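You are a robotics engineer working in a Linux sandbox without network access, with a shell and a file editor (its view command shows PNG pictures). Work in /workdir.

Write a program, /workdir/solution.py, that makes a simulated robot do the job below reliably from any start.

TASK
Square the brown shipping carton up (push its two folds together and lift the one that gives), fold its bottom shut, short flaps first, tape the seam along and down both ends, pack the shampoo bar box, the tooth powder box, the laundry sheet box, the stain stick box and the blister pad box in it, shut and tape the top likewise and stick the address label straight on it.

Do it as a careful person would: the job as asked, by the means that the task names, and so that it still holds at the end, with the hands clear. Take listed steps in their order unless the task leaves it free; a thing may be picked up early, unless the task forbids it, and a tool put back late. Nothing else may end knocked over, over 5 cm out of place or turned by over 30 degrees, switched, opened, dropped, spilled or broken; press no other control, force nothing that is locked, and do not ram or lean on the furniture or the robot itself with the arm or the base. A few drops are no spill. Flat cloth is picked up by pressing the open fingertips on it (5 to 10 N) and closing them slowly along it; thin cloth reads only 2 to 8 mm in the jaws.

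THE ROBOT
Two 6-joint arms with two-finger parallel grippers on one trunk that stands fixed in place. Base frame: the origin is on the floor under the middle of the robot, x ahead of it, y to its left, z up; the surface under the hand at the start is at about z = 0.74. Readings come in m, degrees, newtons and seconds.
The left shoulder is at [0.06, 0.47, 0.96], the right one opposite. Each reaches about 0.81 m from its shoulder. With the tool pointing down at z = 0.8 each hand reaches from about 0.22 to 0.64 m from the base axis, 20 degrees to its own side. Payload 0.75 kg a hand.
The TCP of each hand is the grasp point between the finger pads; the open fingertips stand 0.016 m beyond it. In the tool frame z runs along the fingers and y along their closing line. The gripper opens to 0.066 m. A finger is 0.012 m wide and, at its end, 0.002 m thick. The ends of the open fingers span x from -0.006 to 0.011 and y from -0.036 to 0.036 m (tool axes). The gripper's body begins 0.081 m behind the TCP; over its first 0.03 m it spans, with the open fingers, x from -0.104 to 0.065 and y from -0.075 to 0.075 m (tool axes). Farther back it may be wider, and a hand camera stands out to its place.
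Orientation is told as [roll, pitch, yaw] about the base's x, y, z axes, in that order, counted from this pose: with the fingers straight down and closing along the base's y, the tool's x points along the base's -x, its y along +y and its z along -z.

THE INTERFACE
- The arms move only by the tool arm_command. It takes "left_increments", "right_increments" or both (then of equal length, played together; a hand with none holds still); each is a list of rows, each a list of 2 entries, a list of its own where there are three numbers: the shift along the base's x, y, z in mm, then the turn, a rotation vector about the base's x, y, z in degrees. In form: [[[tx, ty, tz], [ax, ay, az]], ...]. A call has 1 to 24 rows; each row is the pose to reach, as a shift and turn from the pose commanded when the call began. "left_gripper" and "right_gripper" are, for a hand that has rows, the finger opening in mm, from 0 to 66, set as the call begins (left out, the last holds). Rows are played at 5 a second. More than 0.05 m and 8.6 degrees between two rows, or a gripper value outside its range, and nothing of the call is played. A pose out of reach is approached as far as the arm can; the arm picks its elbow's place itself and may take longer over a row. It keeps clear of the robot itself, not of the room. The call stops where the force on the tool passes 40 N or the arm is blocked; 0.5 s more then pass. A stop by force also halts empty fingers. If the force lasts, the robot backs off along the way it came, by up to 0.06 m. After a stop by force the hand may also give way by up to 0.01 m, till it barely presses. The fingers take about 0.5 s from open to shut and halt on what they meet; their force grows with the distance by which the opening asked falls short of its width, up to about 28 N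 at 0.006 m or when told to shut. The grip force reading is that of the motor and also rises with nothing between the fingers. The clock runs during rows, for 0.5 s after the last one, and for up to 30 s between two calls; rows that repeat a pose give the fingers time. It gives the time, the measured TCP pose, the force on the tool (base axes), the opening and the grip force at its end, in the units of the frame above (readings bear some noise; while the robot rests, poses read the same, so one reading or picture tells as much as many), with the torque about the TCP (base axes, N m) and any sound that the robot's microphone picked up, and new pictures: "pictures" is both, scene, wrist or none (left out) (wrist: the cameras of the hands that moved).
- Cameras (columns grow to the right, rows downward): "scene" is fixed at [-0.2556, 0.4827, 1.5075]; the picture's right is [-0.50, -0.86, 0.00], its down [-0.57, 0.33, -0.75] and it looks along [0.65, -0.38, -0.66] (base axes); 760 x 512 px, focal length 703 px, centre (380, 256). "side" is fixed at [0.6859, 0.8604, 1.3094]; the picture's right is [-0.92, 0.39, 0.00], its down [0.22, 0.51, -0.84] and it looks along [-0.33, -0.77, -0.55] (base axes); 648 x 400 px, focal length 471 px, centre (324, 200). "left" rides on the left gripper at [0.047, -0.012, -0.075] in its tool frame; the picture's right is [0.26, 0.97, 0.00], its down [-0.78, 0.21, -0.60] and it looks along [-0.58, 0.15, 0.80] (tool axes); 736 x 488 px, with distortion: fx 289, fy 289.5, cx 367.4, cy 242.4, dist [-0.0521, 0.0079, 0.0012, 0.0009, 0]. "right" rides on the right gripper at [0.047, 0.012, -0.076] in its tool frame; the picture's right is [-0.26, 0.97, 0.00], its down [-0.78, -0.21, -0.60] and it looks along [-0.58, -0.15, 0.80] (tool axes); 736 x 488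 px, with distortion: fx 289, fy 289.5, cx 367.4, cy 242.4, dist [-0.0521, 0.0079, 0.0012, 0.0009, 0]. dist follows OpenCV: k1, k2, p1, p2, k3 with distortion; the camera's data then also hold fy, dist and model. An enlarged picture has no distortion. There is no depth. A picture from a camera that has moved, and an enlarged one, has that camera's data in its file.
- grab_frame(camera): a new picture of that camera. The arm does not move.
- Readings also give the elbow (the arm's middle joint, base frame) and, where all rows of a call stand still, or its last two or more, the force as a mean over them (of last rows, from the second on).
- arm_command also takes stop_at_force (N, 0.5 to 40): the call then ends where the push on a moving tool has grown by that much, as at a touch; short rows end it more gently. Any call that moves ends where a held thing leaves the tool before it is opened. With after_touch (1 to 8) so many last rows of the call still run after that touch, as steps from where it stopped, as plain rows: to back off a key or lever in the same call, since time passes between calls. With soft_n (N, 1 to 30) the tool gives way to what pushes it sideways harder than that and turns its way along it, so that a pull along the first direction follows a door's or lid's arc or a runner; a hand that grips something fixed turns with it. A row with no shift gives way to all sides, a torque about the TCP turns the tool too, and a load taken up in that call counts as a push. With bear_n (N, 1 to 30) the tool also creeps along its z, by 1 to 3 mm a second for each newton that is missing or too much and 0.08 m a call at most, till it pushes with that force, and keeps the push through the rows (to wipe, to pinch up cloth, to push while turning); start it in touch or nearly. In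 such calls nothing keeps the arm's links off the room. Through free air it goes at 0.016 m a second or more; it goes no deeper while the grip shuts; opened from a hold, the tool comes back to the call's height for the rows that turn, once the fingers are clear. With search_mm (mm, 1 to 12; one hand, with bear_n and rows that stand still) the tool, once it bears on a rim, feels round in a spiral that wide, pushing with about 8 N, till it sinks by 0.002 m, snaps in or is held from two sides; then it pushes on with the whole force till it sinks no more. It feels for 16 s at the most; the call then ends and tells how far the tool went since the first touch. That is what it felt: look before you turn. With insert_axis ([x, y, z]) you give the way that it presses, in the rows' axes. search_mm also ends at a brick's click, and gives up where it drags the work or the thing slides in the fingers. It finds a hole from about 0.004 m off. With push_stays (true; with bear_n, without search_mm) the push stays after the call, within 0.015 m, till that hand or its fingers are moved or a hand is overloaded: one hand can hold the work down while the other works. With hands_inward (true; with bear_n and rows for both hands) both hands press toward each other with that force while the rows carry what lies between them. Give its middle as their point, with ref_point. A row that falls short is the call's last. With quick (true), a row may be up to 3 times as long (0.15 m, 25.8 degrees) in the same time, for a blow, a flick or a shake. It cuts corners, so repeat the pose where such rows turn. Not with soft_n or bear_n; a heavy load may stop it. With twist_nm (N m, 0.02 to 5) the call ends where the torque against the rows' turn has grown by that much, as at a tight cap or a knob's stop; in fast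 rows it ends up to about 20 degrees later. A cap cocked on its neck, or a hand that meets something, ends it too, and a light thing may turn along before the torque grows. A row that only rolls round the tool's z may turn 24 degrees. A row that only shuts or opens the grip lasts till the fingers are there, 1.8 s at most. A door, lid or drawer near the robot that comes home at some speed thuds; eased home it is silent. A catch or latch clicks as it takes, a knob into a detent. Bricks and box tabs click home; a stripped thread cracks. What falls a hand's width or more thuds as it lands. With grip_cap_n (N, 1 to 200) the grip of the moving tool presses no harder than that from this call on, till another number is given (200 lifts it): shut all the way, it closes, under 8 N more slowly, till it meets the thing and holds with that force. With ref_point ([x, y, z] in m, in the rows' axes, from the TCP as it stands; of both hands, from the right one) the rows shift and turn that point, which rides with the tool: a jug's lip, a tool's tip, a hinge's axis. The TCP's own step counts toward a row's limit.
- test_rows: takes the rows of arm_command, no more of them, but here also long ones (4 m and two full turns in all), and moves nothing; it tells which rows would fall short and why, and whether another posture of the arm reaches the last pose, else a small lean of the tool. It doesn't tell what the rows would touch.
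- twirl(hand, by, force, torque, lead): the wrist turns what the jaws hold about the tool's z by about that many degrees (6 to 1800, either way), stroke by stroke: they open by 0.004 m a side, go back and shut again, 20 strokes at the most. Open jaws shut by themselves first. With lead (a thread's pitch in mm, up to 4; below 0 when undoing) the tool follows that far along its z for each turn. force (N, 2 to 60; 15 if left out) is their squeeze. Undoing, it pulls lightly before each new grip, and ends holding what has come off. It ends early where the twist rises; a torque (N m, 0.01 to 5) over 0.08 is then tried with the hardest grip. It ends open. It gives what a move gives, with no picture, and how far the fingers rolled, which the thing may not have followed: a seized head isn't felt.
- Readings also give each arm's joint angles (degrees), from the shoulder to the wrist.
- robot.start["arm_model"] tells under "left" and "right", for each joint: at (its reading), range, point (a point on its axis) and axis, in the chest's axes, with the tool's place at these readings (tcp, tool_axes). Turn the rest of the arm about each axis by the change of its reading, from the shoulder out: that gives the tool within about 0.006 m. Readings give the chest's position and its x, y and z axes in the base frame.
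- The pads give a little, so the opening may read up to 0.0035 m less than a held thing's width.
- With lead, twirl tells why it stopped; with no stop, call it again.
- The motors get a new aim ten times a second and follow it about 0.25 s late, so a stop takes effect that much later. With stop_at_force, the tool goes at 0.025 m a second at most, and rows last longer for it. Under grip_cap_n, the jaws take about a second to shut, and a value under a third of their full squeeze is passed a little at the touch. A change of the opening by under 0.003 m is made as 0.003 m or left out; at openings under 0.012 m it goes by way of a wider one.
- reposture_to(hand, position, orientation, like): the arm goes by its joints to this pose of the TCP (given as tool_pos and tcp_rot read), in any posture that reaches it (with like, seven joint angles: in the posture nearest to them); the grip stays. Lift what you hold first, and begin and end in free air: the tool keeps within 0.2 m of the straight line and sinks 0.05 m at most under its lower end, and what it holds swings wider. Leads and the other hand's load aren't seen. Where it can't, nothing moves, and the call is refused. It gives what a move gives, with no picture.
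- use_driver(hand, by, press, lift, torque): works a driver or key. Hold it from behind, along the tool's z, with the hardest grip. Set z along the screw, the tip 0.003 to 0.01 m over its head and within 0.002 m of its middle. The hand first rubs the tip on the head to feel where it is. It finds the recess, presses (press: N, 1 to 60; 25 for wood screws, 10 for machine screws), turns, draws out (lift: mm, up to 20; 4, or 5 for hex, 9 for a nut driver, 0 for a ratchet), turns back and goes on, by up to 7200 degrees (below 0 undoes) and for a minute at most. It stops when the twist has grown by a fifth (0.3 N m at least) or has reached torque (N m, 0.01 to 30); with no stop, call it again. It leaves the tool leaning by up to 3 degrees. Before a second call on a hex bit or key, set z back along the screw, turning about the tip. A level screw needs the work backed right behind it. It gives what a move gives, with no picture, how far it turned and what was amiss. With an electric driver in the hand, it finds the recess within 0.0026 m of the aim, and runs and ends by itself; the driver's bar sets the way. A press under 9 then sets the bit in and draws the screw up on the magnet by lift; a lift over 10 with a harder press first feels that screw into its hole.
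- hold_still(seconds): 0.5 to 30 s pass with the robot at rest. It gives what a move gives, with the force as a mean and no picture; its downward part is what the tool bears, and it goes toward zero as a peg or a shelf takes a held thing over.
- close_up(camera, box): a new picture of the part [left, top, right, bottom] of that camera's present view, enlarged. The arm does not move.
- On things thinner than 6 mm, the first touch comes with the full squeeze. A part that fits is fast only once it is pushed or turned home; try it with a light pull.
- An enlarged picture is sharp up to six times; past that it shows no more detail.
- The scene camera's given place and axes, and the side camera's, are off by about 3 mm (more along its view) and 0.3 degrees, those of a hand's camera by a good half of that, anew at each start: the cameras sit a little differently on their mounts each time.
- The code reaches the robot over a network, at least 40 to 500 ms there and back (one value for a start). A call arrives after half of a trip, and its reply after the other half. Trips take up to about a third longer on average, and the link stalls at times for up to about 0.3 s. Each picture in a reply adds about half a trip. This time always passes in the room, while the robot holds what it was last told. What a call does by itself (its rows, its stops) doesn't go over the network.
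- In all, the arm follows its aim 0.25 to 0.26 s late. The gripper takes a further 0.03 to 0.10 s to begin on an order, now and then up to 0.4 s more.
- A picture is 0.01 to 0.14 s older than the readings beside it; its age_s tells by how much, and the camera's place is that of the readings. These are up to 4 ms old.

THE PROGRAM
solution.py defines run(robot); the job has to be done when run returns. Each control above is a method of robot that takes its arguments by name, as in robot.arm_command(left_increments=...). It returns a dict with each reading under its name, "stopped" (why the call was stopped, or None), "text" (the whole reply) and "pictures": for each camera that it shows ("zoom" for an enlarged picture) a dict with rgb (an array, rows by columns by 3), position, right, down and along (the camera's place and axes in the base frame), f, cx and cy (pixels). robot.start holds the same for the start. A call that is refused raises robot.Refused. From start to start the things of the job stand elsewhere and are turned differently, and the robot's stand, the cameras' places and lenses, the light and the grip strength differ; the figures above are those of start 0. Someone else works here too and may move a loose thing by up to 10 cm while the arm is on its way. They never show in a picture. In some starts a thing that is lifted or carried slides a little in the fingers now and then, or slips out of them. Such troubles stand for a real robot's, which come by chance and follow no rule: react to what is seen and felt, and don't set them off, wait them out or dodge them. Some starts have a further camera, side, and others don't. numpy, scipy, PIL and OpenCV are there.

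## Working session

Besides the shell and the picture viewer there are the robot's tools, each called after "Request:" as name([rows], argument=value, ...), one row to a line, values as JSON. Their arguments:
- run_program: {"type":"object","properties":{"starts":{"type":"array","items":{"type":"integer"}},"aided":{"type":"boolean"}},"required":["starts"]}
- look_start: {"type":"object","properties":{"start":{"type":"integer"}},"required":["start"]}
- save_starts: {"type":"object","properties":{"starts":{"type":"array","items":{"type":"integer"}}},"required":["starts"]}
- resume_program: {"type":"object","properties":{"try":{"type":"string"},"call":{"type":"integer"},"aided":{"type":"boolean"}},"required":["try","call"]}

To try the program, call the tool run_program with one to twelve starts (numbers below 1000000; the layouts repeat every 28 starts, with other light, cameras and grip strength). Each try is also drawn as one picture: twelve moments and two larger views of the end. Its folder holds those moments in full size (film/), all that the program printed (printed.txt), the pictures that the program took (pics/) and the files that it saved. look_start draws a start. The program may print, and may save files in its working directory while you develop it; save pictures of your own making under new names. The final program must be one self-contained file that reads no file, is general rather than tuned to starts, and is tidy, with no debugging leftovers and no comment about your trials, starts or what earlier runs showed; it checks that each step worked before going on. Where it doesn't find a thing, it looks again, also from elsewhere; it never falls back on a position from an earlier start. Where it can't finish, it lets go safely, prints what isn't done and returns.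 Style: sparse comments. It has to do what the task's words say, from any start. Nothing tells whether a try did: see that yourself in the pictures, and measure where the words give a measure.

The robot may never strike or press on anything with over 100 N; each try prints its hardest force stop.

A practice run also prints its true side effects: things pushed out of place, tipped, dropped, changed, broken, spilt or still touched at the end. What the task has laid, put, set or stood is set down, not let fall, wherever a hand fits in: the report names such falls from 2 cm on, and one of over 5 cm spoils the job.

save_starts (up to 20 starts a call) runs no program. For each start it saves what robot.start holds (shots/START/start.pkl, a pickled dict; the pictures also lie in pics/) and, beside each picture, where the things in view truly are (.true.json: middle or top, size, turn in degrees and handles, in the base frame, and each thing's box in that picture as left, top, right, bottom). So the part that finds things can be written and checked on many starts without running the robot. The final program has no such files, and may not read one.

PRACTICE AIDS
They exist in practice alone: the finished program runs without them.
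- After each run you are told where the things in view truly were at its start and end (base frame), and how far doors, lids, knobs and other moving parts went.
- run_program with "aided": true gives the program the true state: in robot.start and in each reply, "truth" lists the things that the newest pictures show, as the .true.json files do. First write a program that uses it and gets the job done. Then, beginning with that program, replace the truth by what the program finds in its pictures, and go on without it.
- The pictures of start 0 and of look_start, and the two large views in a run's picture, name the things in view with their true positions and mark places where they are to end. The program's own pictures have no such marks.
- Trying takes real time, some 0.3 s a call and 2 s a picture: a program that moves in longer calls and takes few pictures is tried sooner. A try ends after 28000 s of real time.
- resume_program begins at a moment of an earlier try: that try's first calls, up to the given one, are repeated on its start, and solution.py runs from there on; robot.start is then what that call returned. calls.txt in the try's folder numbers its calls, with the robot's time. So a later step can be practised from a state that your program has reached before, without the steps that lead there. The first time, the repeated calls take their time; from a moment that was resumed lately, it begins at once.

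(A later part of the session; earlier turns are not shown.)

```bash
cd /workdir; cat src/a_base.py src/b_arm.py src/c_cam.py src/d_robot.py
```

```text
"""Erects a flat carton, tapes its bottom, packs five boxes, tapes its top and labels it."""
from contextlib import suppress
from functools import cached_property, partial

import cv2
import numpy as np
from scipy.spatial import cKDTree
from scipy.spatial.transform import Rotation

X, Y, Z = np.eye(3)
TOOL0 = np.diag([-1.0, 1.0, -1.0])
HANDS = ("left", "right")
TABLE = 0.74


def vec(*a):
    return np.array(a, float)


def unit(v):
    v = np.asarray(v, float)
    return v / (np.linalg.norm(v) + 1e-12)


def norm(v):
    return float(np.linalg.norm(v))


def grid(*axes):
    return np.stack(np.meshgrid(*axes, indexing="ij"), -1).reshape(-1, len(axes))


def sincos(degrees):
    return np.sin(np.radians(degrees)), np.cos(np.radians(degrees))


def rot(axis, degrees):
    return from_rotvec(unit(axis) * degrees)


def rotvec(R):
    return Rotation.from_matrix(R).as_rotvec(degrees=True)


def from_rotvec(v):
    return cv2.Rodrigues(np.radians(np.array(v, float)))[0]


def wrap(a, period=360.0):
    return (a + period / 2) % period - period / 2


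def heading(v):
    return float(np.degrees(np.arctan2(v[1], v[0])))


def toward(azimuth, dip=0.0):
    a, d = np.radians([azimuth, dip])
    return vec(np.cos(a) * np.cos(d), np.sin(a) * np.cos(d), -np.sin(d))


class Pose:
    def __init__(self, p, R=None):
        self.p = np.array(p, float)
        self.R = np.eye(3) if R is None else np.array(R, float)

    @property
    def yaw(self):
        return heading(self.R[:, 0])

    def __matmul__(self, o):
        if isinstance(o, Pose):
            return Pose(self.p + self.R @ o.p, self.R @ o.R)
        return np.asarray(o, float) @ self.R.T + self.p

    def inv(self):
        return Pose(-self.R.T @ self.p, self.R.T)

    def moved(self, d):
        return Pose(self.p + d, self.R)

    def turned(self, axis, degrees, about=None):
        R = rot(axis, degrees)
        c = self.p if about is None else np.asarray(about, float)
        return Pose(c + R @ (self.p - c), R @ self.R)

    def blend(self, o, s):
        return Pose(self.p + s * (o.p - self.p), from_rotvec(s * rotvec(o.R @ self.R.T)) @ self.R)

    def gap(self, o):
        return norm(o.p - self.p), norm(rotvec(o.R @ self.R.T))


def level(x, y, z, yaw):
    return Pose((x, y, z), rot(Z, yaw))


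def aim(fingers, closing):
    """Tool axes with z along `fingers` and y as near to `closing` as can be."""
    z = unit(fingers)
    y = unit(np.asarray(closing, float) - z * np.dot(closing, z))
    return np.column_stack([np.cross(y, z), y, z])


def from_rpy(rpy):
    return Rotation.from_euler("xyz", rpy, degrees=True).as_matrix() @ TOOL0


def to_rpy(R):
    return Rotation.from_matrix(R @ TOOL0).as_euler("xyz", degrees=True)


class Block:
    """A cuboid."""

    CORNERS = grid(*[(-0.5, 0.5)] * 3)

    def __init__(self, pose, size):
        self.pose, self.size = pose if isinstance(pose, Pose) else Pose(pose), np.array(size, float)

    def at(self, frame):
        return Block(frame @ self.pose, self.size)

    def distance(self, points):
        d = np.abs((points - self.pose.p) @ self.pose.R) - self.size / 2
        return np.linalg.norm(np.maximum(d, 0), axis=-1) + np.minimum(d.max(-1), 0)

    def corners(self):
        return self.pose @ (self.CORNERS * self.size)
class Chain:
    """One arm's kinematics, taken from the robot's own description."""

    def __init__(self, model, chest):
        keep = [0, 1, 3, 4, 5, 6]
        self.at = np.array(model["at"])[keep]
        self.range = np.array(model["range"])[keep]
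        self.point = np.array(model["point"])[keep] + chest
        self.axis = np.array([unit(a) for a in np.array(model["axis"])[keep]])
        self.tool = Pose(np.array(model["tcp"]) + chest, Rotation.from_matrix(np.array(model["tool_axes"]).T).as_matrix())
        self.shoulder, elbow, wrist = self.point[1], self.point[2], self.point[4]
        self.upper, self.fore, self.hand = norm(elbow - self.shoulder), norm(wrist - elbow), norm(self.tool.p - wrist)
        self.side = self.axis[0][2]
        self.crank = np.degrees(np.arccos((elbow - self.shoulder)[2] / self.upper))
        self.crank *= np.sign(np.dot(elbow - self.shoulder, toward(self.side * self.at[0])))
        self.crank -= self.at[1]

    def solve(self, pose, near=None):
        """Joint angles for a tool pose and their margin to the limits (degrees; below 0: out of reach)."""
        w = pose.p - self.hand * pose.R[:, 2] - self.shoulder
        azimuth, d = heading(w), norm(w)
        c = (d * d - self.upper ** 2 - self.fore ** 2) / (2 * self.upper * self.fore)
        bend = np.degrees(np.arccos(np.clip(c, -1, 0.99)))
        lean = np.degrees(np.arctan2(np.hypot(w[0], w[1]), w[2]))
        lean -= np.degrees(np.arctan2(self.fore * np.sin(np.radians(bend)), self.upper + self.fore * np.cos(np.radians(bend))))
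        local = (rot(Z, azimuth) @ rot(Y, lean + bend)).T @ pose.R
        b = np.degrees(np.arccos(np.clip(local[2, 2], -1, 1)))
        a = heading(local[:, 2])
        if near is not None and b < 1.5:
            a, b = self.side * near[3], b * np.cos(np.radians(a - self.side * near[3]))
        best = None
        for roll, pitch in ((a, b), (wrap(a + 180), -b)):
            spin = heading(((rot(Z, roll) @ rot(Y, pitch)).T @ local)[:, 0])
            q = vec(self.side * azimuth, lean - self.crank, bend + self.crank, self.side * roll, pitch, self.side * spin)
            if near is not None:
                q[[3, 5]] = near[[3, 5]] + wrap(q[[3, 5]] - near[[3, 5]])
            cost = -pitch if near is None else np.abs(q - near)[3:].sum()
            if best is None or cost < best[0]:
                best = cost, q
        q = best[1]
        margin = min((q - self.range[:, 0]).min(), (self.range[:, 1] - q).min(), (self.upper + self.fore - d) * 400)
        return q, margin

    def links(self, q):
        """A point and the axis of each joint, and the tool pose."""
        p, R, points, axes = vec(0, 0, 0), np.eye(3), [], []
        for k in range(6):
            points.append(p + R @ self.point[k])
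            axes.append(R @ self.axis[k])
            R = R @ rot(self.axis[k], q[k] - self.at[k])
            p = points[k] - R @ self.point[k]
        return np.array(points), np.array(axes), Pose(p, R) @ self.tool

    def forward(self, q):
        return self.links(q)[2]

    def jacobian(self, q):
        points, axes, tool = self.links(q)
        return np.vstack([np.cross(axes, tool.p - points).T, axes.T])

    def torques(self, q, loads=()):
        """Joint torques of the arm's own weight and of loads (force, place in the tool frame)."""
        points, axes, tool = self.links(q)
        forces = [(1, -7.8 * Z, (points[1] + points[2]) / 2), (2, -8.8 * Z, (points[2] + points[4]) / 2), (5, -7.8 * Z, tool @ vec(0, 0, -0.1))]
        forces += [(5, f, tool @ p) for f, p in loads]
        return sum((np.cross(p - points, f) * axes).sum(1) * (np.arange(6) <= last) for last, f, p in forces)


BODY = np.vstack([grid((-0.018, 0.018), np.linspace(-0.076, 0.076, 5), (-0.075, -0.1)), grid([-0.104], (-0.022, 0.022), [-0.095]),
                  grid([-0.113], (-0.022, 0.022), [-0.118]), grid([-0.075], (-0.022, 0.022), (-0.09, -0.138)),
                  grid([0.064], (-0.022, 0.022), (-0.072, -0.095)), grid((-0.035, 0.035), (-0.035, 0.035), (-0.15, -0.21))])
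PLATFORM = Block((-0.2, 0, 0.44), (0.76, 1.6, 0.8))


def fingers(jaws):
    shape = ((0.006, 0.002, 0.016), (0.011, 0.012, -0.01), (0.02, 0.022, -0.035))
    return np.array([(0.002 + sx * x, sy * (jaws / 2 + y), z) for sy in (-1, 1) for sx in (-1, 1) for x, y, z in shape])


def hand(azimuth, dip, roll=0.0):
    """Tool axes for fingers pointing that way. Roll 0: jaws level, the hand's high side up; 180: down."""
    z = toward(azimuth, dip)
    return rot(z, roll) @ aim(z, toward(azimuth + 90))


def tip_at(p, R, x=0.0025, y=0.0):
    return Pose(p - R @ vec(x, y, 0.016), R)


class Arm:
    """Turns true tool poses into commands that make up for sag, joint friction and encoder offsets."""

    FRICTION = vec(0.15, 0.22, 0.33, 0.22, 0.18, 0.14)
    LOADED_FRICTION = vec(0, 0.08, 0.02, 0, 0, 0)
    SAG = vec(0.85, 0.15, 0.14, 0.62, 0.35, 1.0)
    FLEX = vec(0, 0.03, 0.1, 0.5, 0.1, 0)

    def __init__(self, name, start):
        self.name = name
        self.chain = Chain(start["arm_model"][name], np.array(start["chest position"], float))
        self.offset, self.drift, self.bias, self.way = np.zeros((4, 6))
        self.push, self.point = vec(0, 0, 0), vec(0, 0, 0.016)
        self.empty()
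        self.read(start)
        self.resume()

    def read(self, reply):
        self.told = Pose(reply[self.name + "_tool_pos"], from_rpy(reply[self.name + "_tcp_rot"]))
        self.q = self.chain.solve(self.told, np.delete(reply[self.name + "_joint angles"], 2))[0]
        self.width, self.force = reply[self.name + "_gripper_width"], np.array(reply[self.name + "_ft_force"], float)

    def empty(self):
        self.cargo, self.load, self.held = None, [], []

    def strain(self, q):
        return self.chain.torques(q, self.load + [(-self.push, self.point)])

    def true_joints(self, q):
        return q + self.offset + self.FLEX * self.strain(q)

    @property
    def pose(self):
        return self.chain.forward(self.true_joints(self.q))

    def let_be(self):
        """Take the place where the tool stands as its goal."""
        self.goal, self.aim = self.pose, self.q.copy()

    def resume(self):
        """Start anew from the command that holds the arm where it is."""
        self.let_be()
        self.sent = self.chain.forward(self.q - self.SAG * self.strain(self.q) - self.drift)

    def command(self, pose):
        q = self.chain.solve(pose, self.aim + self.offset)[0] - self.offset
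        weight = self.strain(q)
        q -= self.FLEX * weight
        step = q - self.aim
        self.way = np.clip(self.way + step / 0.04, -1, 1)
        self.bias *= np.exp(-np.abs(step).max() / 40)
        self.goal, self.aim = pose, q
        band = self.FRICTION + self.LOADED_FRICTION * np.abs(weight)
        low, high = self.chain.range.T
        return self.chain.forward(np.clip(q - self.SAG * weight + band * self.way - self.drift - self.bias, low + 1, high - 1))

    def learn(self):
        """Put what the free arm is off by down to the model."""
        off = np.clip(self.q - self.aim, -1, 1)
        self.drift, self.bias = np.clip(self.drift + 0.35 * off, -1, 1), np.clip(self.bias + 0.65 * off, -1, 1)
        self.aim = self.q.copy()

    def ease(self, poses):
        """The least margin of these poses to the joints' limits and to a straight wrist (degrees)."""
        return min(min(margin, q[4] - 6) for q, margin in map(self.chain.solve, poses))

    def drawn_in(self, pose):
        """The pose, brought toward the shoulder as far as it takes to reach it."""
        way = unit((self.chain.shoulder - pose.p) * (1, 1, 0))
        return next((p for p in (pose.moved(d * way) for d in np.arange(0, 0.2, 0.01)) if self.chain.solve(p)[1] > 4), pose)

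    def in_sight(self):
        """The corners of each finger and of what they hold, as the hand's camera has them before it."""
        shape = ((0.009, 0.006, 0.019), (0.014, 0.016, -0.01), (0.03, 0.029, -0.048))
        finger = np.array([(0.002 + sx * x, self.width / 2 + dy, z) for sx in (-1, 1) for x, y, z in shape for dy in (-0.003, y)])
        return [finger, finger * (1, -1, 1), *[Block(b.pose, b.size + 0.01).corners() for b in self.held]]

    def room(self, pose, jaws, blocks):
        """How far the hand, its load and the forearm stay from the blocks (m), and the joints from their limits (degrees)."""
        q, margin = self.chain.solve(pose)
        if margin < 0:
            return 0, margin
        joints = self.chain.links(q)[0]
        points = np.vstack([np.linspace(joints[4], joints[2], 6), pose @ np.vstack([BODY, fingers(jaws), *[b.corners() for b in self.held]])])
        gaps = np.min([b.distance(points) for b in [*blocks, PLATFORM]], 0)
        return min(gaps[:6].min() - 0.04, gaps[6:].min(), points[6:6 + len(BODY), 2].min() - TABLE), min(margin, q[4] - 6)

    @property
    def tip(self):
        return self.pose @ self.point

    @property
    def lag(self):
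        return self.goal.p - self.pose.p
BARE, WHITE, BROWN, ORANGE, RED, YELLOW, GREEN, TEAL, BLUE, PINK, DARK, UNSEEN = range(12)
TABLE_COLOUR = vec(204, 188, 157)


def hue_chart():
    """The colour class by log(red / green) and log(blue / green), counted from the bare table's."""
    lines = [((0, 0), (0.015, -0.07)), ((-0.05, 0.12), (-0.1, 0.17)), ((0.15, -0.22), (0.22, -0.56)), ((0.33, -0.7), (0.45, -2.9)),
             ((0.75, -0.1), (1.4, -1.1)), ((0.04, -0.4), (0.12, -2.9)), ((-0.24, -0.07), (-1, -0.85)), ((-0.32, 0.13), (-1.9, 0.1)),
             ((-0.24, 0.3), (-1.2, 0.7)), ((0.2, 0.18), (0.5, 0.3))]
    tree = cKDTree(np.vstack([np.linspace(a, b, 60) for a, b in lines]))
    return (tree.query(grid(np.arange(-200, 200), np.arange(-300, 100)) / 100)[1] // 60).astype(np.uint8).reshape(400, 400)


HUES = hue_chart()


def weigh(*pairs):
    """Per colour class: how much it speaks for a thing or against it."""
    weights = np.zeros(12, np.float32)
    for kinds, weight in pairs:
        weights[np.array(kinds)] = weight
    return weights


class View:
    """A picture without distortion, with its camera."""

    def __init__(self, picture, name):
        self.name, self.rgb = name, np.asarray(picture["rgb"])
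        self.told = Pose(picture["position"], Rotation.from_matrix(np.column_stack([picture[k] for k in ("right", "down", "along")])).as_matrix())
        self.f, self.c = vec(picture["f"], picture.get("fy", picture["f"])), vec(picture["cx"], picture["cy"])
        self.size = vec(self.rgb.shape[1], self.rgb.shape[0])
        self.pose, self.slack, self.table, self.hidden = self.told, 5, TABLE_COLOUR, []
        if np.any(picture.get("dist")):
            K = np.array([[self.f[0], 0, self.c[0]], [0, self.f[1], self.c[1]], [0, 0, 1]])
            self.rgb = cv2.undistort(self.rgb, K, np.array(picture["dist"], float))

    def depth(self, points):
        return (points - self.pose.p) @ self.pose.R[:, 2]

    def steepness(self, points):
        d = self.pose.p - points
        return np.maximum(d[..., 2], 0) / np.linalg.norm(d, axis=-1)

    def project(self, points, pose=None):
        pose = pose or self.pose
        p = (np.asarray(points, float) - pose.p) @ pose.R
        return np.clip(p[..., :2] / np.maximum(p[..., 2:], 1e-4), -9, 9) * self.f + self.c

    def sample(self, image, pixels, outside=0, how=cv2.INTER_LINEAR):
        px = np.asarray(pixels, np.float32)
        flat = px.reshape(-1, px.shape[-2], 2)
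        got = cv2.remap(image, flat[..., 0], flat[..., 1], how, borderMode=cv2.BORDER_CONSTANT, borderValue=outside)
        return got.reshape(px.shape[:-1] + image.shape[2:])

    def kinds_at(self, points):
        return self.sample(self.kinds, self.project(points), UNSEEN, cv2.INTER_NEAREST)

    @cached_property
    def logs(self):
        return np.log(cv2.GaussianBlur(self.rgb.astype(np.float32), (0, 0), 0.6) + 4)

    @cached_property
    def kinds(self):
        f = self.logs - np.log(self.table + 4).astype(np.float32)
        a, b = (np.clip(100 * (f[..., k] - f[..., 1]) + zero + 0.5, 0, 399).astype(int) for k, zero in ((0, 200), (2, 300)))
        kinds = HUES[a, b]
        dimmest = vec(-0.85, -0.7, -1.2, -1.2, -1.2, -1.1, -1.3, -1.1, -0.85, -1.1)
        kinds = np.where(f.max(2) < dimmest[kinds], np.uint8(DARK), kinds)
        for points in self.hidden:
            cv2.fillConvexPoly(kinds, cv2.convexHull(self.project(points).astype(np.int32)), UNSEEN)
        return kinds


def table_colour(views):
    """The commonest pale colour on the table's plane."""
    spots = grid(np.arange(0.3, 0.66, 0.01), np.arange(-0.6, 0.6, 0.01), [TABLE])
    f = np.vstack([v.sample(v.logs, v.project(spots)) for v in views])
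    hue = f[:, [0, 2]] - f[:, 1:2]
    if np.sum(f[:, 1] > np.log(254)) > 0.1 * np.sum(f[:, 1] > 4.5):
        return 1.5 * TABLE_COLOUR
    pale = (f[:, 1] > 4.5) & (np.abs(hue - (0.07, -0.19)) < (0.11, 0.12)).all(1)
    if pale.sum() < 30:
        return views[0].table
    f, hue = f[pale], hue[pale]
    crowd = cKDTree(hue).query_ball_point(hue[::7], 0.02, return_length=True)
    return np.exp(np.median(f[np.abs(hue - hue[::7][crowd.argmax()]).max(1) < 0.03], 0)) - 4
class Trouble(Exception):
    """A step did not work."""


def each(value):
    return dict.fromkeys(HANDS, value)


class Machine:
    """Moves both arms."""

    def __init__(self, robot):
        self.robot = robot
        self.arms = {name: Arm(name, robot.start) for name in HANDS}
        self.left, self.right = self.arms.values()
        self.stopped, self.rips = None, 0

    def obstacles(self):
        return []

    def touch_with(self, left, right=None):
        self.left.point, self.right.point = vec(*left), vec(*(right or left))

    def move(self, left=None, right=None, speed=0.15, turn=37.0, grip=None, push=None, rest=0, may_stop=False, **options):
        """Take the hands along their poses, leg by leg in step (m/s, degrees/s). By hand: grip in mm, push in N at the end."""
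        grip = dict(grip or {})
        push = {name: (self.arms[name].push, np.zeros(3) + force) for name, force in (push or {}).items()}
        paths = {name: [] for name in [*grip, *push]}
        paths.update({name: [p] if isinstance(p, Pose) else list(p) for name, p in zip(HANDS, (left, right)) if p is not None})
        legs = max(1, *map(len, paths.values()))
        for name, path in paths.items():
            path.insert(0, self.arms[name].goal)
            path += [path[-1]] * (legs + 1 - len(path))
        gaps = np.array([[path[k].gap(path[k + 1]) for k in range(legs)] for path in paths.values()])
        marks = np.r_[0, np.cumsum((gaps / (0.2 * vec(speed, turn))).max((0, 2)) + 1e-6)]
        marks *= max([1] + [norm(b - a) / 3 / marks[-1] for a, b in push.values()])
        tail = min(0.25 * marks[-1], 0.3) if marks[-1] > 0.5 else 0
        times = np.linspace(0, marks[-1] - tail, int(np.ceil(marks[-1] - tail - 1e-3)) + 1)[1:].tolist()
        times += [marks[-1]] * (rest + (tail > 0 or not times))
        arms = [self.arms[name] for name in paths]
        rows = [[arm.sent for arm in arms]]
        for time in times:
            s = np.interp(time, marks, np.arange(legs + 1))
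            k = min(int(s), legs - 1)
            for name, (old, new) in push.items():
                self.arms[name].push = old + (new - old) * time / marks[-1]
            last, row = rows[-1], [arm.command(paths[arm.name][k].blend(paths[arm.name][k + 1], s - k)) for arm in arms]
            parts = int(max((a.gap(b) / vec(0.048, 8.4)).max() for a, b in zip(last, row))) + 1
            rows += [[a.blend(b, (n + 1) / parts) for a, b in zip(last, row)] for n in range(parts)]
        for first in range(1, len(rows), 24):
            call = dict(options)
            for arm, poses in zip(arms, zip(*rows[first:first + 24])):
                call[arm.name + "_increments"] = [[(1000 * (p.p - arm.sent.p)).tolist(), rotvec(p.R @ arm.sent.R.T).tolist()] for p in poses]
                arm.sent = poses[-1]
                if arm.name in grip:
                    call[arm.name + "_gripper"] = float(grip.pop(arm.name))
            reply = self.robot.arm_command(**call)
            self.stopped = reply.get("stopped") or ("out of reach" if "out of reach" in reply["text"] else None)
            self.rips += "rip" in str(reply.get("heard"))
            for arm in self.arms.values():
                arm.read(reply)
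                if self.stopped:
                    arm.push = vec(0, 0, 0)
                    arm.resume()
            if self.stopped and may_stop:
                return False
            if self.stopped:
                raise Trouble(f"the arms were stopped: {self.stopped}")
        return True

    def both(self, pairs, **options):
        """Move both hands at the card. It may slip off a finger on the way."""
        for _ in range(2):
            if self.move(*zip(*pairs), may_stop=True, **options):
                return
            if "left the tool" not in self.stopped:
                raise Trouble(f"the arms were stopped: {self.stopped}")
            pairs = pairs[-1:]
        self.move(*zip(*pairs), **options)

    def settle(self, *arms, within=0.0008, tries=1):
        """Bring free hands exactly to their goals."""
        for _ in range(tries):
            off = [arm for arm in arms if norm(arm.lag) > within]
            for arm in off:
                arm.learn()
            if off:
                self.move(**{arm.name: arm.goal for arm in off})

    def feel(self, *arms, first=0.006, reach=0.02, step=0.003):
        """Step the hands down until each is held up."""
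        free = {arm: (arm.goal, arm.tip[2]) for arm in arms}
        for far in np.arange(first, reach + step / 2, step):
            self.move(**{arm.name: pose.moved(-far * Z) for arm, (pose, _) in free.items()}, speed=0.025)
            free = {arm: start for arm, start in free.items() if far - (start[1] - arm.tip[2]) < 0.0025}
            if not free:
                return True
        return False

    def route(self, arm, goal):
        """The way by the joints to a pose or to joint angles, arched over what is in the way."""
        here = arm.chain.solve(arm.goal, arm.aim + arm.offset)[0]
        there = arm.chain.solve(goal)[0] if isinstance(goal, Pose) else goal
        steps, blocks, arches = np.linspace(0, 1, 25), self.obstacles(), []
        path = [arm.chain.forward(here + s * (there - here)) for s in steps]
        path = [p.moved(max(0, min(path[0].p[2], path[-1].p[2]) - p.p[2]) * Z) for p in path]
        need = min(0.025, *(arm.room(p, arm.width, blocks)[0] - 0.002 for p in (path[0], path[-1])))
        for height in np.arange(0, 0.2, 0.04):
            arch = [p.moved(height * min(1, 5 * s, 5 - 5 * s) * Z) for p, s in zip(path, steps)]
            arches.append((min(arm.room(p, arm.width, blocks)[0] for p in arch[1:-1]) - 0.02 * height, arch))
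            if arches[-1][0] + 0.02 * height >= need:
                break
        return max(arches, key=lambda a: a[0])[1][1:]

    def swing(self, left=None, right=None, **options):
        paths = {name: self.route(self.arms[name], goal) for name, goal in zip(HANDS, (left, right)) if goal is not None}
        return self.move(**paths, **{"speed": 0.2, **options})
```

```bash
cd /workdir; cat src/h_watch.py src/i_boxes.py
```

```text
class Watching(Machine):
    """Keeps track of where things are."""

    def __init__(self, robot):
        super().__init__(robot)
        self.fixed = {name: View(p, name) for name, p in robot.start["pictures"].items() if name in ("scene", "side")}
        self.tables, self.mounts, self.boxes, self.zones = {}, {}, {}, []
        self.flat = self.carton = self.gun = self.label = None

    def obstacles(self, but=None):
        skip = but, self.left.cargo, self.right.cargo
        blocks = [box for name, box in self.boxes.items() if name not in skip]
        if self.gun and "gun" not in skip:
            blocks += [b.at(self.gun) for b in GUN_HULL]
        if self.label:
            blocks.append(FEEDER.at(self.label))
        if self.carton:
            blocks.append(self.carton.hull())
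        return blocks

    def picture(self, name, at=None, half=0.25):
        """A hand camera's view, or a fixed camera's, enlarged round a place."""
        whole, box = self.fixed.get(name), None
        if whole and at is not None:
            span = whole.size / whole.size[1] * whole.f[0] * half / norm(whole.pose.p - at)
            box = np.clip(whole.project(at) + np.outer((-1, 1), span), 0, whole.size).astype(int)
        if box is not None and np.ptp(box, axis=0).min() > 30:
            view = View(self.robot.close_up(camera=name, box=box.ravel().tolist())["pictures"]["zoom"], name)
        else:
            view = View(self.robot.grab_frame(camera=name)["pictures"][name], name)
        if not whole:
            arm = self.arms[name]
            view.q, view.mount, view.slack = arm.q.copy(), arm.told.inv() @ view.told, 20
            view.pose, view.hidden = arm.pose @ view.mount, [arm.pose @ points for points in arm.in_sight()]
        if self.mounts:
            view.pose, view.slack = view.pose @ self.mounts[name], 2
        view.table = self.tables[name] if name in self.tables else table_colour([view])
        return view

    def look(self, at=None, half=0.25, hands=HANDS):
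        return [self.picture(name, at, half) for name in (*self.fixed, *hands)]

    def past_carton(self, views):
        """The views, with the carton blanked out."""
        for view in views if self.carton else ():
            view.hidden.append(self.carton.hull().corners())
        return views

    def facing(self, arm, eye, at):
        """A handy pose at `eye` from which the hand's camera sees a place."""
        def cost(pose):
            q, margin = arm.chain.solve(pose)
            return np.abs(q - arm.q).max() - 20 * min(margin, q[4] - 10, 20) - 2e4 * min(arm.room(pose, 0.066, blocks)[0], 0.03)

        d, blocks = unit(at - eye), self.obstacles()
        return min((Pose(eye, rot(d, roll) @ aim(d, X) @ rot(Y, 17)) for roll in range(0, 360, 30)), key=cost)

    def watch(self, at, find, what, hands=HANDS, offset=(-0.06, 0.28, 0.21), half=0.25):
        """Look at a place with the hands drawn back to their sides, and again from elsewhere if `find` gives nothing."""
        for k, shift in enumerate(((0, 0, 0), (0.07, 0.03, 0.05), (-0.05, -0.06, 0.1))):
            eyes = {name: at + (vec(*offset) + shift) * (1, 1 if name == "left" else -1, 1) for name in hands}
            self.swing(**{name: self.facing(self.arms[name], eye, at) for name, eye in eyes.items()},
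                       grip={name: 66 for name in hands if not self.arms[name].cargo}, rest=1)
            found = find(self.look(at, half + 0.12 * k, hands))
            if found:
                return found
        raise Trouble(f"{what} is not to be seen where it should be")

    def see_flat(self):
        self.flat = self.watch(self.flat.p if self.flat else vec(0.42, 0, TABLE), find_flat, "the flat carton", offset=(-0.06, 0.22, 0.26), half=0.3)
        return self.flat

    def see_carton(self, guess=None, **looseness):
        self.carton = guess = (guess or self.carton).resting()
        self.carton = self.watch(guess.pose.p, lambda views: find_carton(views, guess, **looseness), "the carton")
        return self.carton

    def glance(self, **looseness):
        """Check on the carton without moving the hands."""
        self.carton = find_carton(self.look(self.carton.pose.p), self.carton, **looseness) or self.carton
        return self.carton

    def see_gun(self):
        self.gun = self.watch(self.gun.p, lambda views: find_gun(self.past_carton(views), self.gun), "the tape gun", ["right"], (-0.1, 0.02, 0.22), 0.2)

    def see_label(self):
        self.label = self.watch(self.label.p, lambda views: find_label(views, self.label), "the label", ["right"], (-0.08, 0, 0.15), 0.12)

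    def learn_arms(self):
        """Look at the flat carton from several postures to learn where the hands truly are."""
        self.mounts = {}
        self.flat = find_flat(self.look(hands=())) or self.see_flat()
        views = self.look(hands=())
        for x, y, z, roll in ((0.33, 0.14, 0.96, -30), (0.27, 0.32, 0.94, -100), (0.47, 0.28, 0.94, -95), (0.52, 0.38, 0.94, 105)):
            eyes = [(vec(x, side * y, z), unit(self.flat.p - vec(x, side * y, z)), side * roll) for side in (1, -1)]
            self.swing(*[Pose(p, rot(d, spin) @ aim(d, np.cross(Z, d)) @ rot(Y, 17)) for p, d, spin in eyes], rest=1)
            for name, arm in self.arms.items():
                arm.learn()
                views.append(self.picture(name))
        fit = next((fit for fit in (calibrate(views, self.arms, self.flat, reach) for reach in (45, 70, 30)) if fit[3] > 0.25), None)
        if not fit:
            raise Trouble("the pictures of the flat carton don't agree")
        self.flat, offsets, self.mounts, _ = fit
        self.tables = {name: table_colour([v for v in views if v.name == name]) for name in self.mounts}
        for name, arm in self.arms.items():
            arm.offset = offsets[name]
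            arm.let_be()

    def survey(self):
        """Find the table's edge, the boxes, the tape gun and the label."""
        views, found = self.look(hands=()), {}
        finders = {"tape gun": find_gun, "label": find_label, **{name: partial(find_box, name=name) for name in BOXES}}
        for k, (left, right) in enumerate((((0.3, 0.36), (0.33, -0.28)), ((0.48, 0.28), (0.46, -0.42)), ((0.48, 0.5), (0.3, -0.5)), ((0.44, 0.12), (0.44, -0.16)))):
            self.swing(*[Pose((*p, 1.03), hand(0, 90)) for p in (left, right)], rest=1)
            views += [self.picture(name) for name in HANDS]
            if k:
                found = {name: found.get(name) or find(views) for name, find in finders.items()}
                if all(found.values()):
                    self.edge, self.gun, self.label, self.boxes = find_edge(views), found.pop("tape gun"), found.pop("label"), found
                    self.bare = Plan.evidence(views, weigh((range(DARK), -1), ([BARE], 1)), TABLE) > 0.3
                    for box in self.boxes.values():
                        self.bare |= box.distance(Plan.spots(TABLE)) < 0.02
                    return
        raise Trouble("not found: " + ", ".join(name for name in found if not found[name]))
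ANY_GRIP = range(0, 51, 10), (0, 0.014, 0.028)
# In the order of packing: the hand's pitches and shifts on the box, the carton's end that it goes to, and its lean there.
STOWAGE = {"shampoo bar": ((23, 18), (0.012, 0.018), 1, 20), "tooth powder": ((31, 26), (0.005, 0.015), 1, -20),
           "blister pad": ((-3, -8, 2), (-0.016, -0.023), -1, 20), "stain stick": ((0, -6, 4), (-0.018, -0.028), -1, -20),
           "laundry sheet": ((14, 8, 20, 28), (0, 0.012, -0.012), 0, 0)}


def box_grip(box, pitch, shift):
    """The hand in the box's frame, leaning toward its x."""
    R, top = hand(0, 90 - pitch), box.size[2] / 2
    return Pose((-shift, 0, max(0.005 - top, top - 0.026) - (fingers(0.066) @ R.T)[:, 2].min()), R)


def jaws_for(box):
    return min(box.size[1] + 0.022, 0.066)


def best_grip(arm, box, blocks, pitches, shifts):
    """The roomiest way to take a box: the box as it will be held, and the hand in its frame."""
    best = -np.inf, None
    for pitch, shift in grid(pitches, shifts):
        grip, worth = box_grip(box, pitch, shift), -0.1 * abs(pitch - pitches[0]) - 100 * abs(shift - shifts[0])
        for held in (box.pose, box.pose.turned(Z, 180)) if worth + 10 > best[0] else ():
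            gap, margin = arm.room(held @ grip, jaws_for(box), blocks)
            score = worth + min(1000 * gap - 2, margin - 3, 10)
            if gap > 0.002 and margin > 3 and score > best[0]:
                best = score, (Block(held, box.size), grip)
    return best[1]


def footprint(box):
    return box.pose @ (grid(np.linspace(-0.5, 0.5, 5), (-0.5, 0, 0.5), [-0.4]) * box.size)


class Handling(Watching):
    """Picks boxes up and puts them aside."""

    def sighted(self, arm, name, box):
        """The box as it shows from close by."""
        views = [self.picture(arm.name)]
        seen = find_box(views, name, box) or find_box(views + self.look(box.pose.p, 0.15, ()), name, box)
        if not seen or seen.size[2] != box.size[2] or np.any(np.array(seen.pose.gap(box.pose)) > (0.015, 12)):
            raise Trouble(f"the {name} box is not where it was")
        return seen

    def still_there(self, arm, name, box):
        views = [self.picture(arm.name)]
        if share_of(views, box, BARE, BROWN) > max(0.45, 3 * share_of(views, box, BOXES[name][0])):
            raise Trouble(f"the {name} box has been moved")

    def pick(self, arm, name, box, grip):
        """Take a box after a last look at it, and lift it clear of the others."""
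        blocks, grasp, jaws = self.obstacles(name), box.pose @ grip, jaws_for(box)
        backs = [grasp.moved(up * Z - back * grasp.R[:, 2]) for back, up in ((0.1, 0.01), (0.07, 0.05), (0.04, 0.08))]
        aloof = next((p for p in backs if np.all(np.array(arm.room(p, jaws, blocks)) > (0.006, 3))), backs[-1])
        arm.point = vec(0, 0, 0)
        self.swing(**{arm.name: aloof}, grip={arm.name: 66})
        self.settle(arm, within=0.0015)
        self.boxes[name] = box = self.sighted(arm, name, box)
        grasp = box.pose @ grip
        self.move(**{arm.name: grasp.moved(0.005 * Z - 0.04 * grasp.R[:, 2])}, grip={arm.name: 1000 * jaws}, rest=1)
        self.settle(arm, within=0.0015)
        self.still_there(arm, name, box)
        self.move(**{arm.name: grasp}, speed=0.06)
        self.move(grip={arm.name: 0}, rest=4, grip_cap_n=9)
        if not -0.008 < arm.width - box.size[1] < 0.005:
            raise Trouble(f"the jaws missed the {name} box")
        arm.load, arm.held, arm.cargo = [(-0.7 * Z, vec(0, 0, 0))], [Block(grip.inv(), box.size)], name
        self.move(**{arm.name: grasp.moved(0.055 * Z)})

    def set_down(self, arm, pose, jaws):
        self.move(**{arm.name: pose.moved(0.012 * Z)}, speed=0.1)
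        self.settle(arm, within=0.002)
        if arm.width < 0.015:
            raise Trouble(f"the {arm.cargo} box slipped out")
        self.move(**{arm.name: pose}, speed=0.04)
        arm.empty()
        self.move(grip={arm.name: 1000 * jaws}, rest=2, grip_cap_n=200)

    def put_down(self, arm, there):
        """Set the box in the hand down on the table."""
        name, goal = arm.cargo, there.pose @ arm.held[0].pose.inv()
        self.swing(**{arm.name: goal.moved(0.055 * Z)})
        self.set_down(arm, goal, jaws_for(there))
        self.boxes[name] = there
        self.move(**{arm.name: [goal.moved(-0.04 * goal.R[:, 2]), goal.moved(0.06 * Z - 0.08 * goal.R[:, 2])]})

    def handy(self, name, box):
        """How the left hand can take a box for packing while the carton stands at the work place."""
        upright = [] if self.carton else [Block((0, 0, 0.095), (0.26, 0.19, 0.19)).at(self.place)]
        return best_grip(self.left, box, self.obstacles(name) + upright, *STOWAGE[name][:2])

    def parking(self, arm, name, box, grip, zones):
        """A free place for a box that is handy for the left hand. The right hand passes it on by way of the flat carton."""
        blocks, shoulder, spots = self.obstacles(name), self.left.chain.shoulder, []
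        relay = arm is self.right and self.flat
        taken = blocks if relay else blocks + [Block(zone.pose, zone.size - 0.01) for zone in zones]
        for spot in self.flat @ grid(np.arange(-0.15, 0.16, 0.03), (-0.06, 0, 0.06), [0.011]) if relay else grid(
                np.arange(self.edge.p[0] + 0.06, 0.67, 0.02), np.arange(-0.1, 0.68, 0.02), [TABLE]):
            for turn in (0, 25, -25, 50, -50, 90, -90):
                there = Block(level(*spot + box.size[2] / 2 * Z, heading(spot - shoulder) + turn), box.size)
                gap = min(b.distance(footprint(there)).min() for b in taken)
                if gap > 0.018 and (relay or Plan.read(self.bare, footprint(Block(there.pose, box.size + 0.03))).mean() > 0.9):
                    spots.append((min(gap, 0.05) - 0.2 * abs(norm((spot - shoulder)[:2]) - 0.42) - 0.0001 * abs(turn), there))
        for _, there in sorted(spots, key=lambda s: -s[0]):
            if np.all(np.array(arm.room(there.pose @ grip, jaws_for(box), blocks)) > (0.008, 10)):
                if self.handy(name, there) if arm is self.left else best_grip(self.left, there, blocks, ANY_GRIP[0], [0]):
                    return there

    def pull_in(self, arm, name, far):
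        """Press the farther finger's pad on a box that lies too far out, and draw it toward the shoulder."""
        box, blocks = self.boxes[name], self.obstacles(name)
        out = heading(box.pose.p - arm.chain.shoulder)
        way, options = toward(out), []
        for dip, side, near in grid((62, 56, 50, 44), (1, -1), (0, 0.005, 0.01)):
            jaws = min((box.size[2] - 0.006) / sincos(dip)[1], 0.066)
            pose = tip_at(box.pose.p + box.size[2] / 2 * Z - near * way, hand(out, dip, 90 * side), y=side * jaws / 2)
            gap, margin = np.min([arm.room(pose.moved(d), jaws, blocks) for d in (-0.005 * Z, -far * way)], 0)
            clear = box.distance(pose @ (fingers(jaws)[:6] * (1, side, 1))).min()
            options.append((min(1000 * gap, margin, 1000 * clear, 4) - 100 * near + 0.01 * dip, pose, jaws, side))
        _, pose, jaws, side = max(options, key=lambda option: option[0])
        arm.point = vec(0.0025, side * jaws / 2, 0.016)
        self.swing(**{arm.name: pose.moved(0.02 * Z - 0.08 * pose.R[:, 2])}, grip={arm.name: 66})
        self.settle(arm, within=0.0015)
        seen = self.sighted(arm, name, box)
        pose = pose.moved(seen.pose.p - box.pose.p)
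        self.move(**{arm.name: pose.moved(0.012 * Z - 0.005 * way)}, grip={arm.name: 1000 * jaws}, speed=0.1)
        self.settle(arm, within=0.0015)
        self.still_there(arm, name, seen)
        self.move(**{arm.name: pose}, push={arm.name: -6 * Z}, speed=0.03)
        self.move(**{arm.name: pose.moved(-far * way)}, speed=0.05, may_stop=True)
        self.move(**{arm.name: arm.goal.moved(0.08 * Z - 0.02 * way)}, push={arm.name: 0})
        self.boxes[name] = Block(box.pose.moved(-far * way), box.size)

    def put_aside(self, names, lanes=()):
        """Move the first of these boxes that can be taken to a better place, or else make one easier to take. Gives whether it did."""
        for arm, name in [(arm, name) for arm in self.arms.values() for name in names]:
            way = best_grip(arm, self.boxes[name], self.obstacles(name), *ANY_GRIP)
            there = way and self.parking(arm, name, *way, [*self.zones, *lanes])
            if there:
                self.pick(arm, name, *way)
                self.put_down(arm, there)
                return True
        for name in names:
            box = self.boxes[name]
            arm = min(self.arms.values(), key=lambda arm: norm(box.pose.p - arm.chain.shoulder))
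            out = (box.pose.p - arm.chain.shoulder) * (1, 1, 0)
            takeable = lambda far: best_grip(arm, Block(box.pose.moved(-far * unit(out)), box.size), [], *ANY_GRIP)
            far = next((far + 0.02 * (far > 0) for far in np.arange(0, 0.15, 0.015) if takeable(far)), 0)
            lane = Block(level(*box.pose.p - (far + 0.02) / 2 * unit(out), heading(out)), (far + 0.08, box.size[0] + 0.02, 0.1))
            others = [other for other in self.boxes if other != name and lane.distance(footprint(self.boxes[other])).min() < 0.03 * (not far)]
            if others and not lanes and self.put_aside(others, [lane]):
                return True
            if self.flat:  # The lower finger goes ahead of the box and must not push the flat carton off the table.
                far = min(far, FLAT.at(self.flat).distance(box.pose.p) + self.flat.p[0] - self.edge.p[0] - 0.115)
            if far > 0.02:
                self.pull_in(arm, name, far)
                return True
        return False

    def find_boxes(self):
        """Look for the boxes that are still on the table. Gives the names of those that don't show."""
        if self.right.goal.p[1] > -0.25:
            self.swing(right=Pose((0.35, -0.35, 1.03), hand(0, 90)))
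        views = self.past_carton(self.look(hands=()))
        for x, y in ((0.33, 0.33), (0.48, 0.24), (0.46, 0.48), (0.42, 0.1)):
            self.swing(Pose((x, y, 1.04), hand(0, 90)), grip={"left": 66}, rest=1)
            views += self.past_carton([self.picture("left")])
            found = {name: find_box(views, name, box) for name, box in self.boxes.items()}
            self.boxes.update({name: box for name, box in found.items() if box})
            if all(found.values()):
                break
        self.flat = self.flat and (find_flat(views) or self.flat)
        return [name for name, box in found.items() if not box]
```

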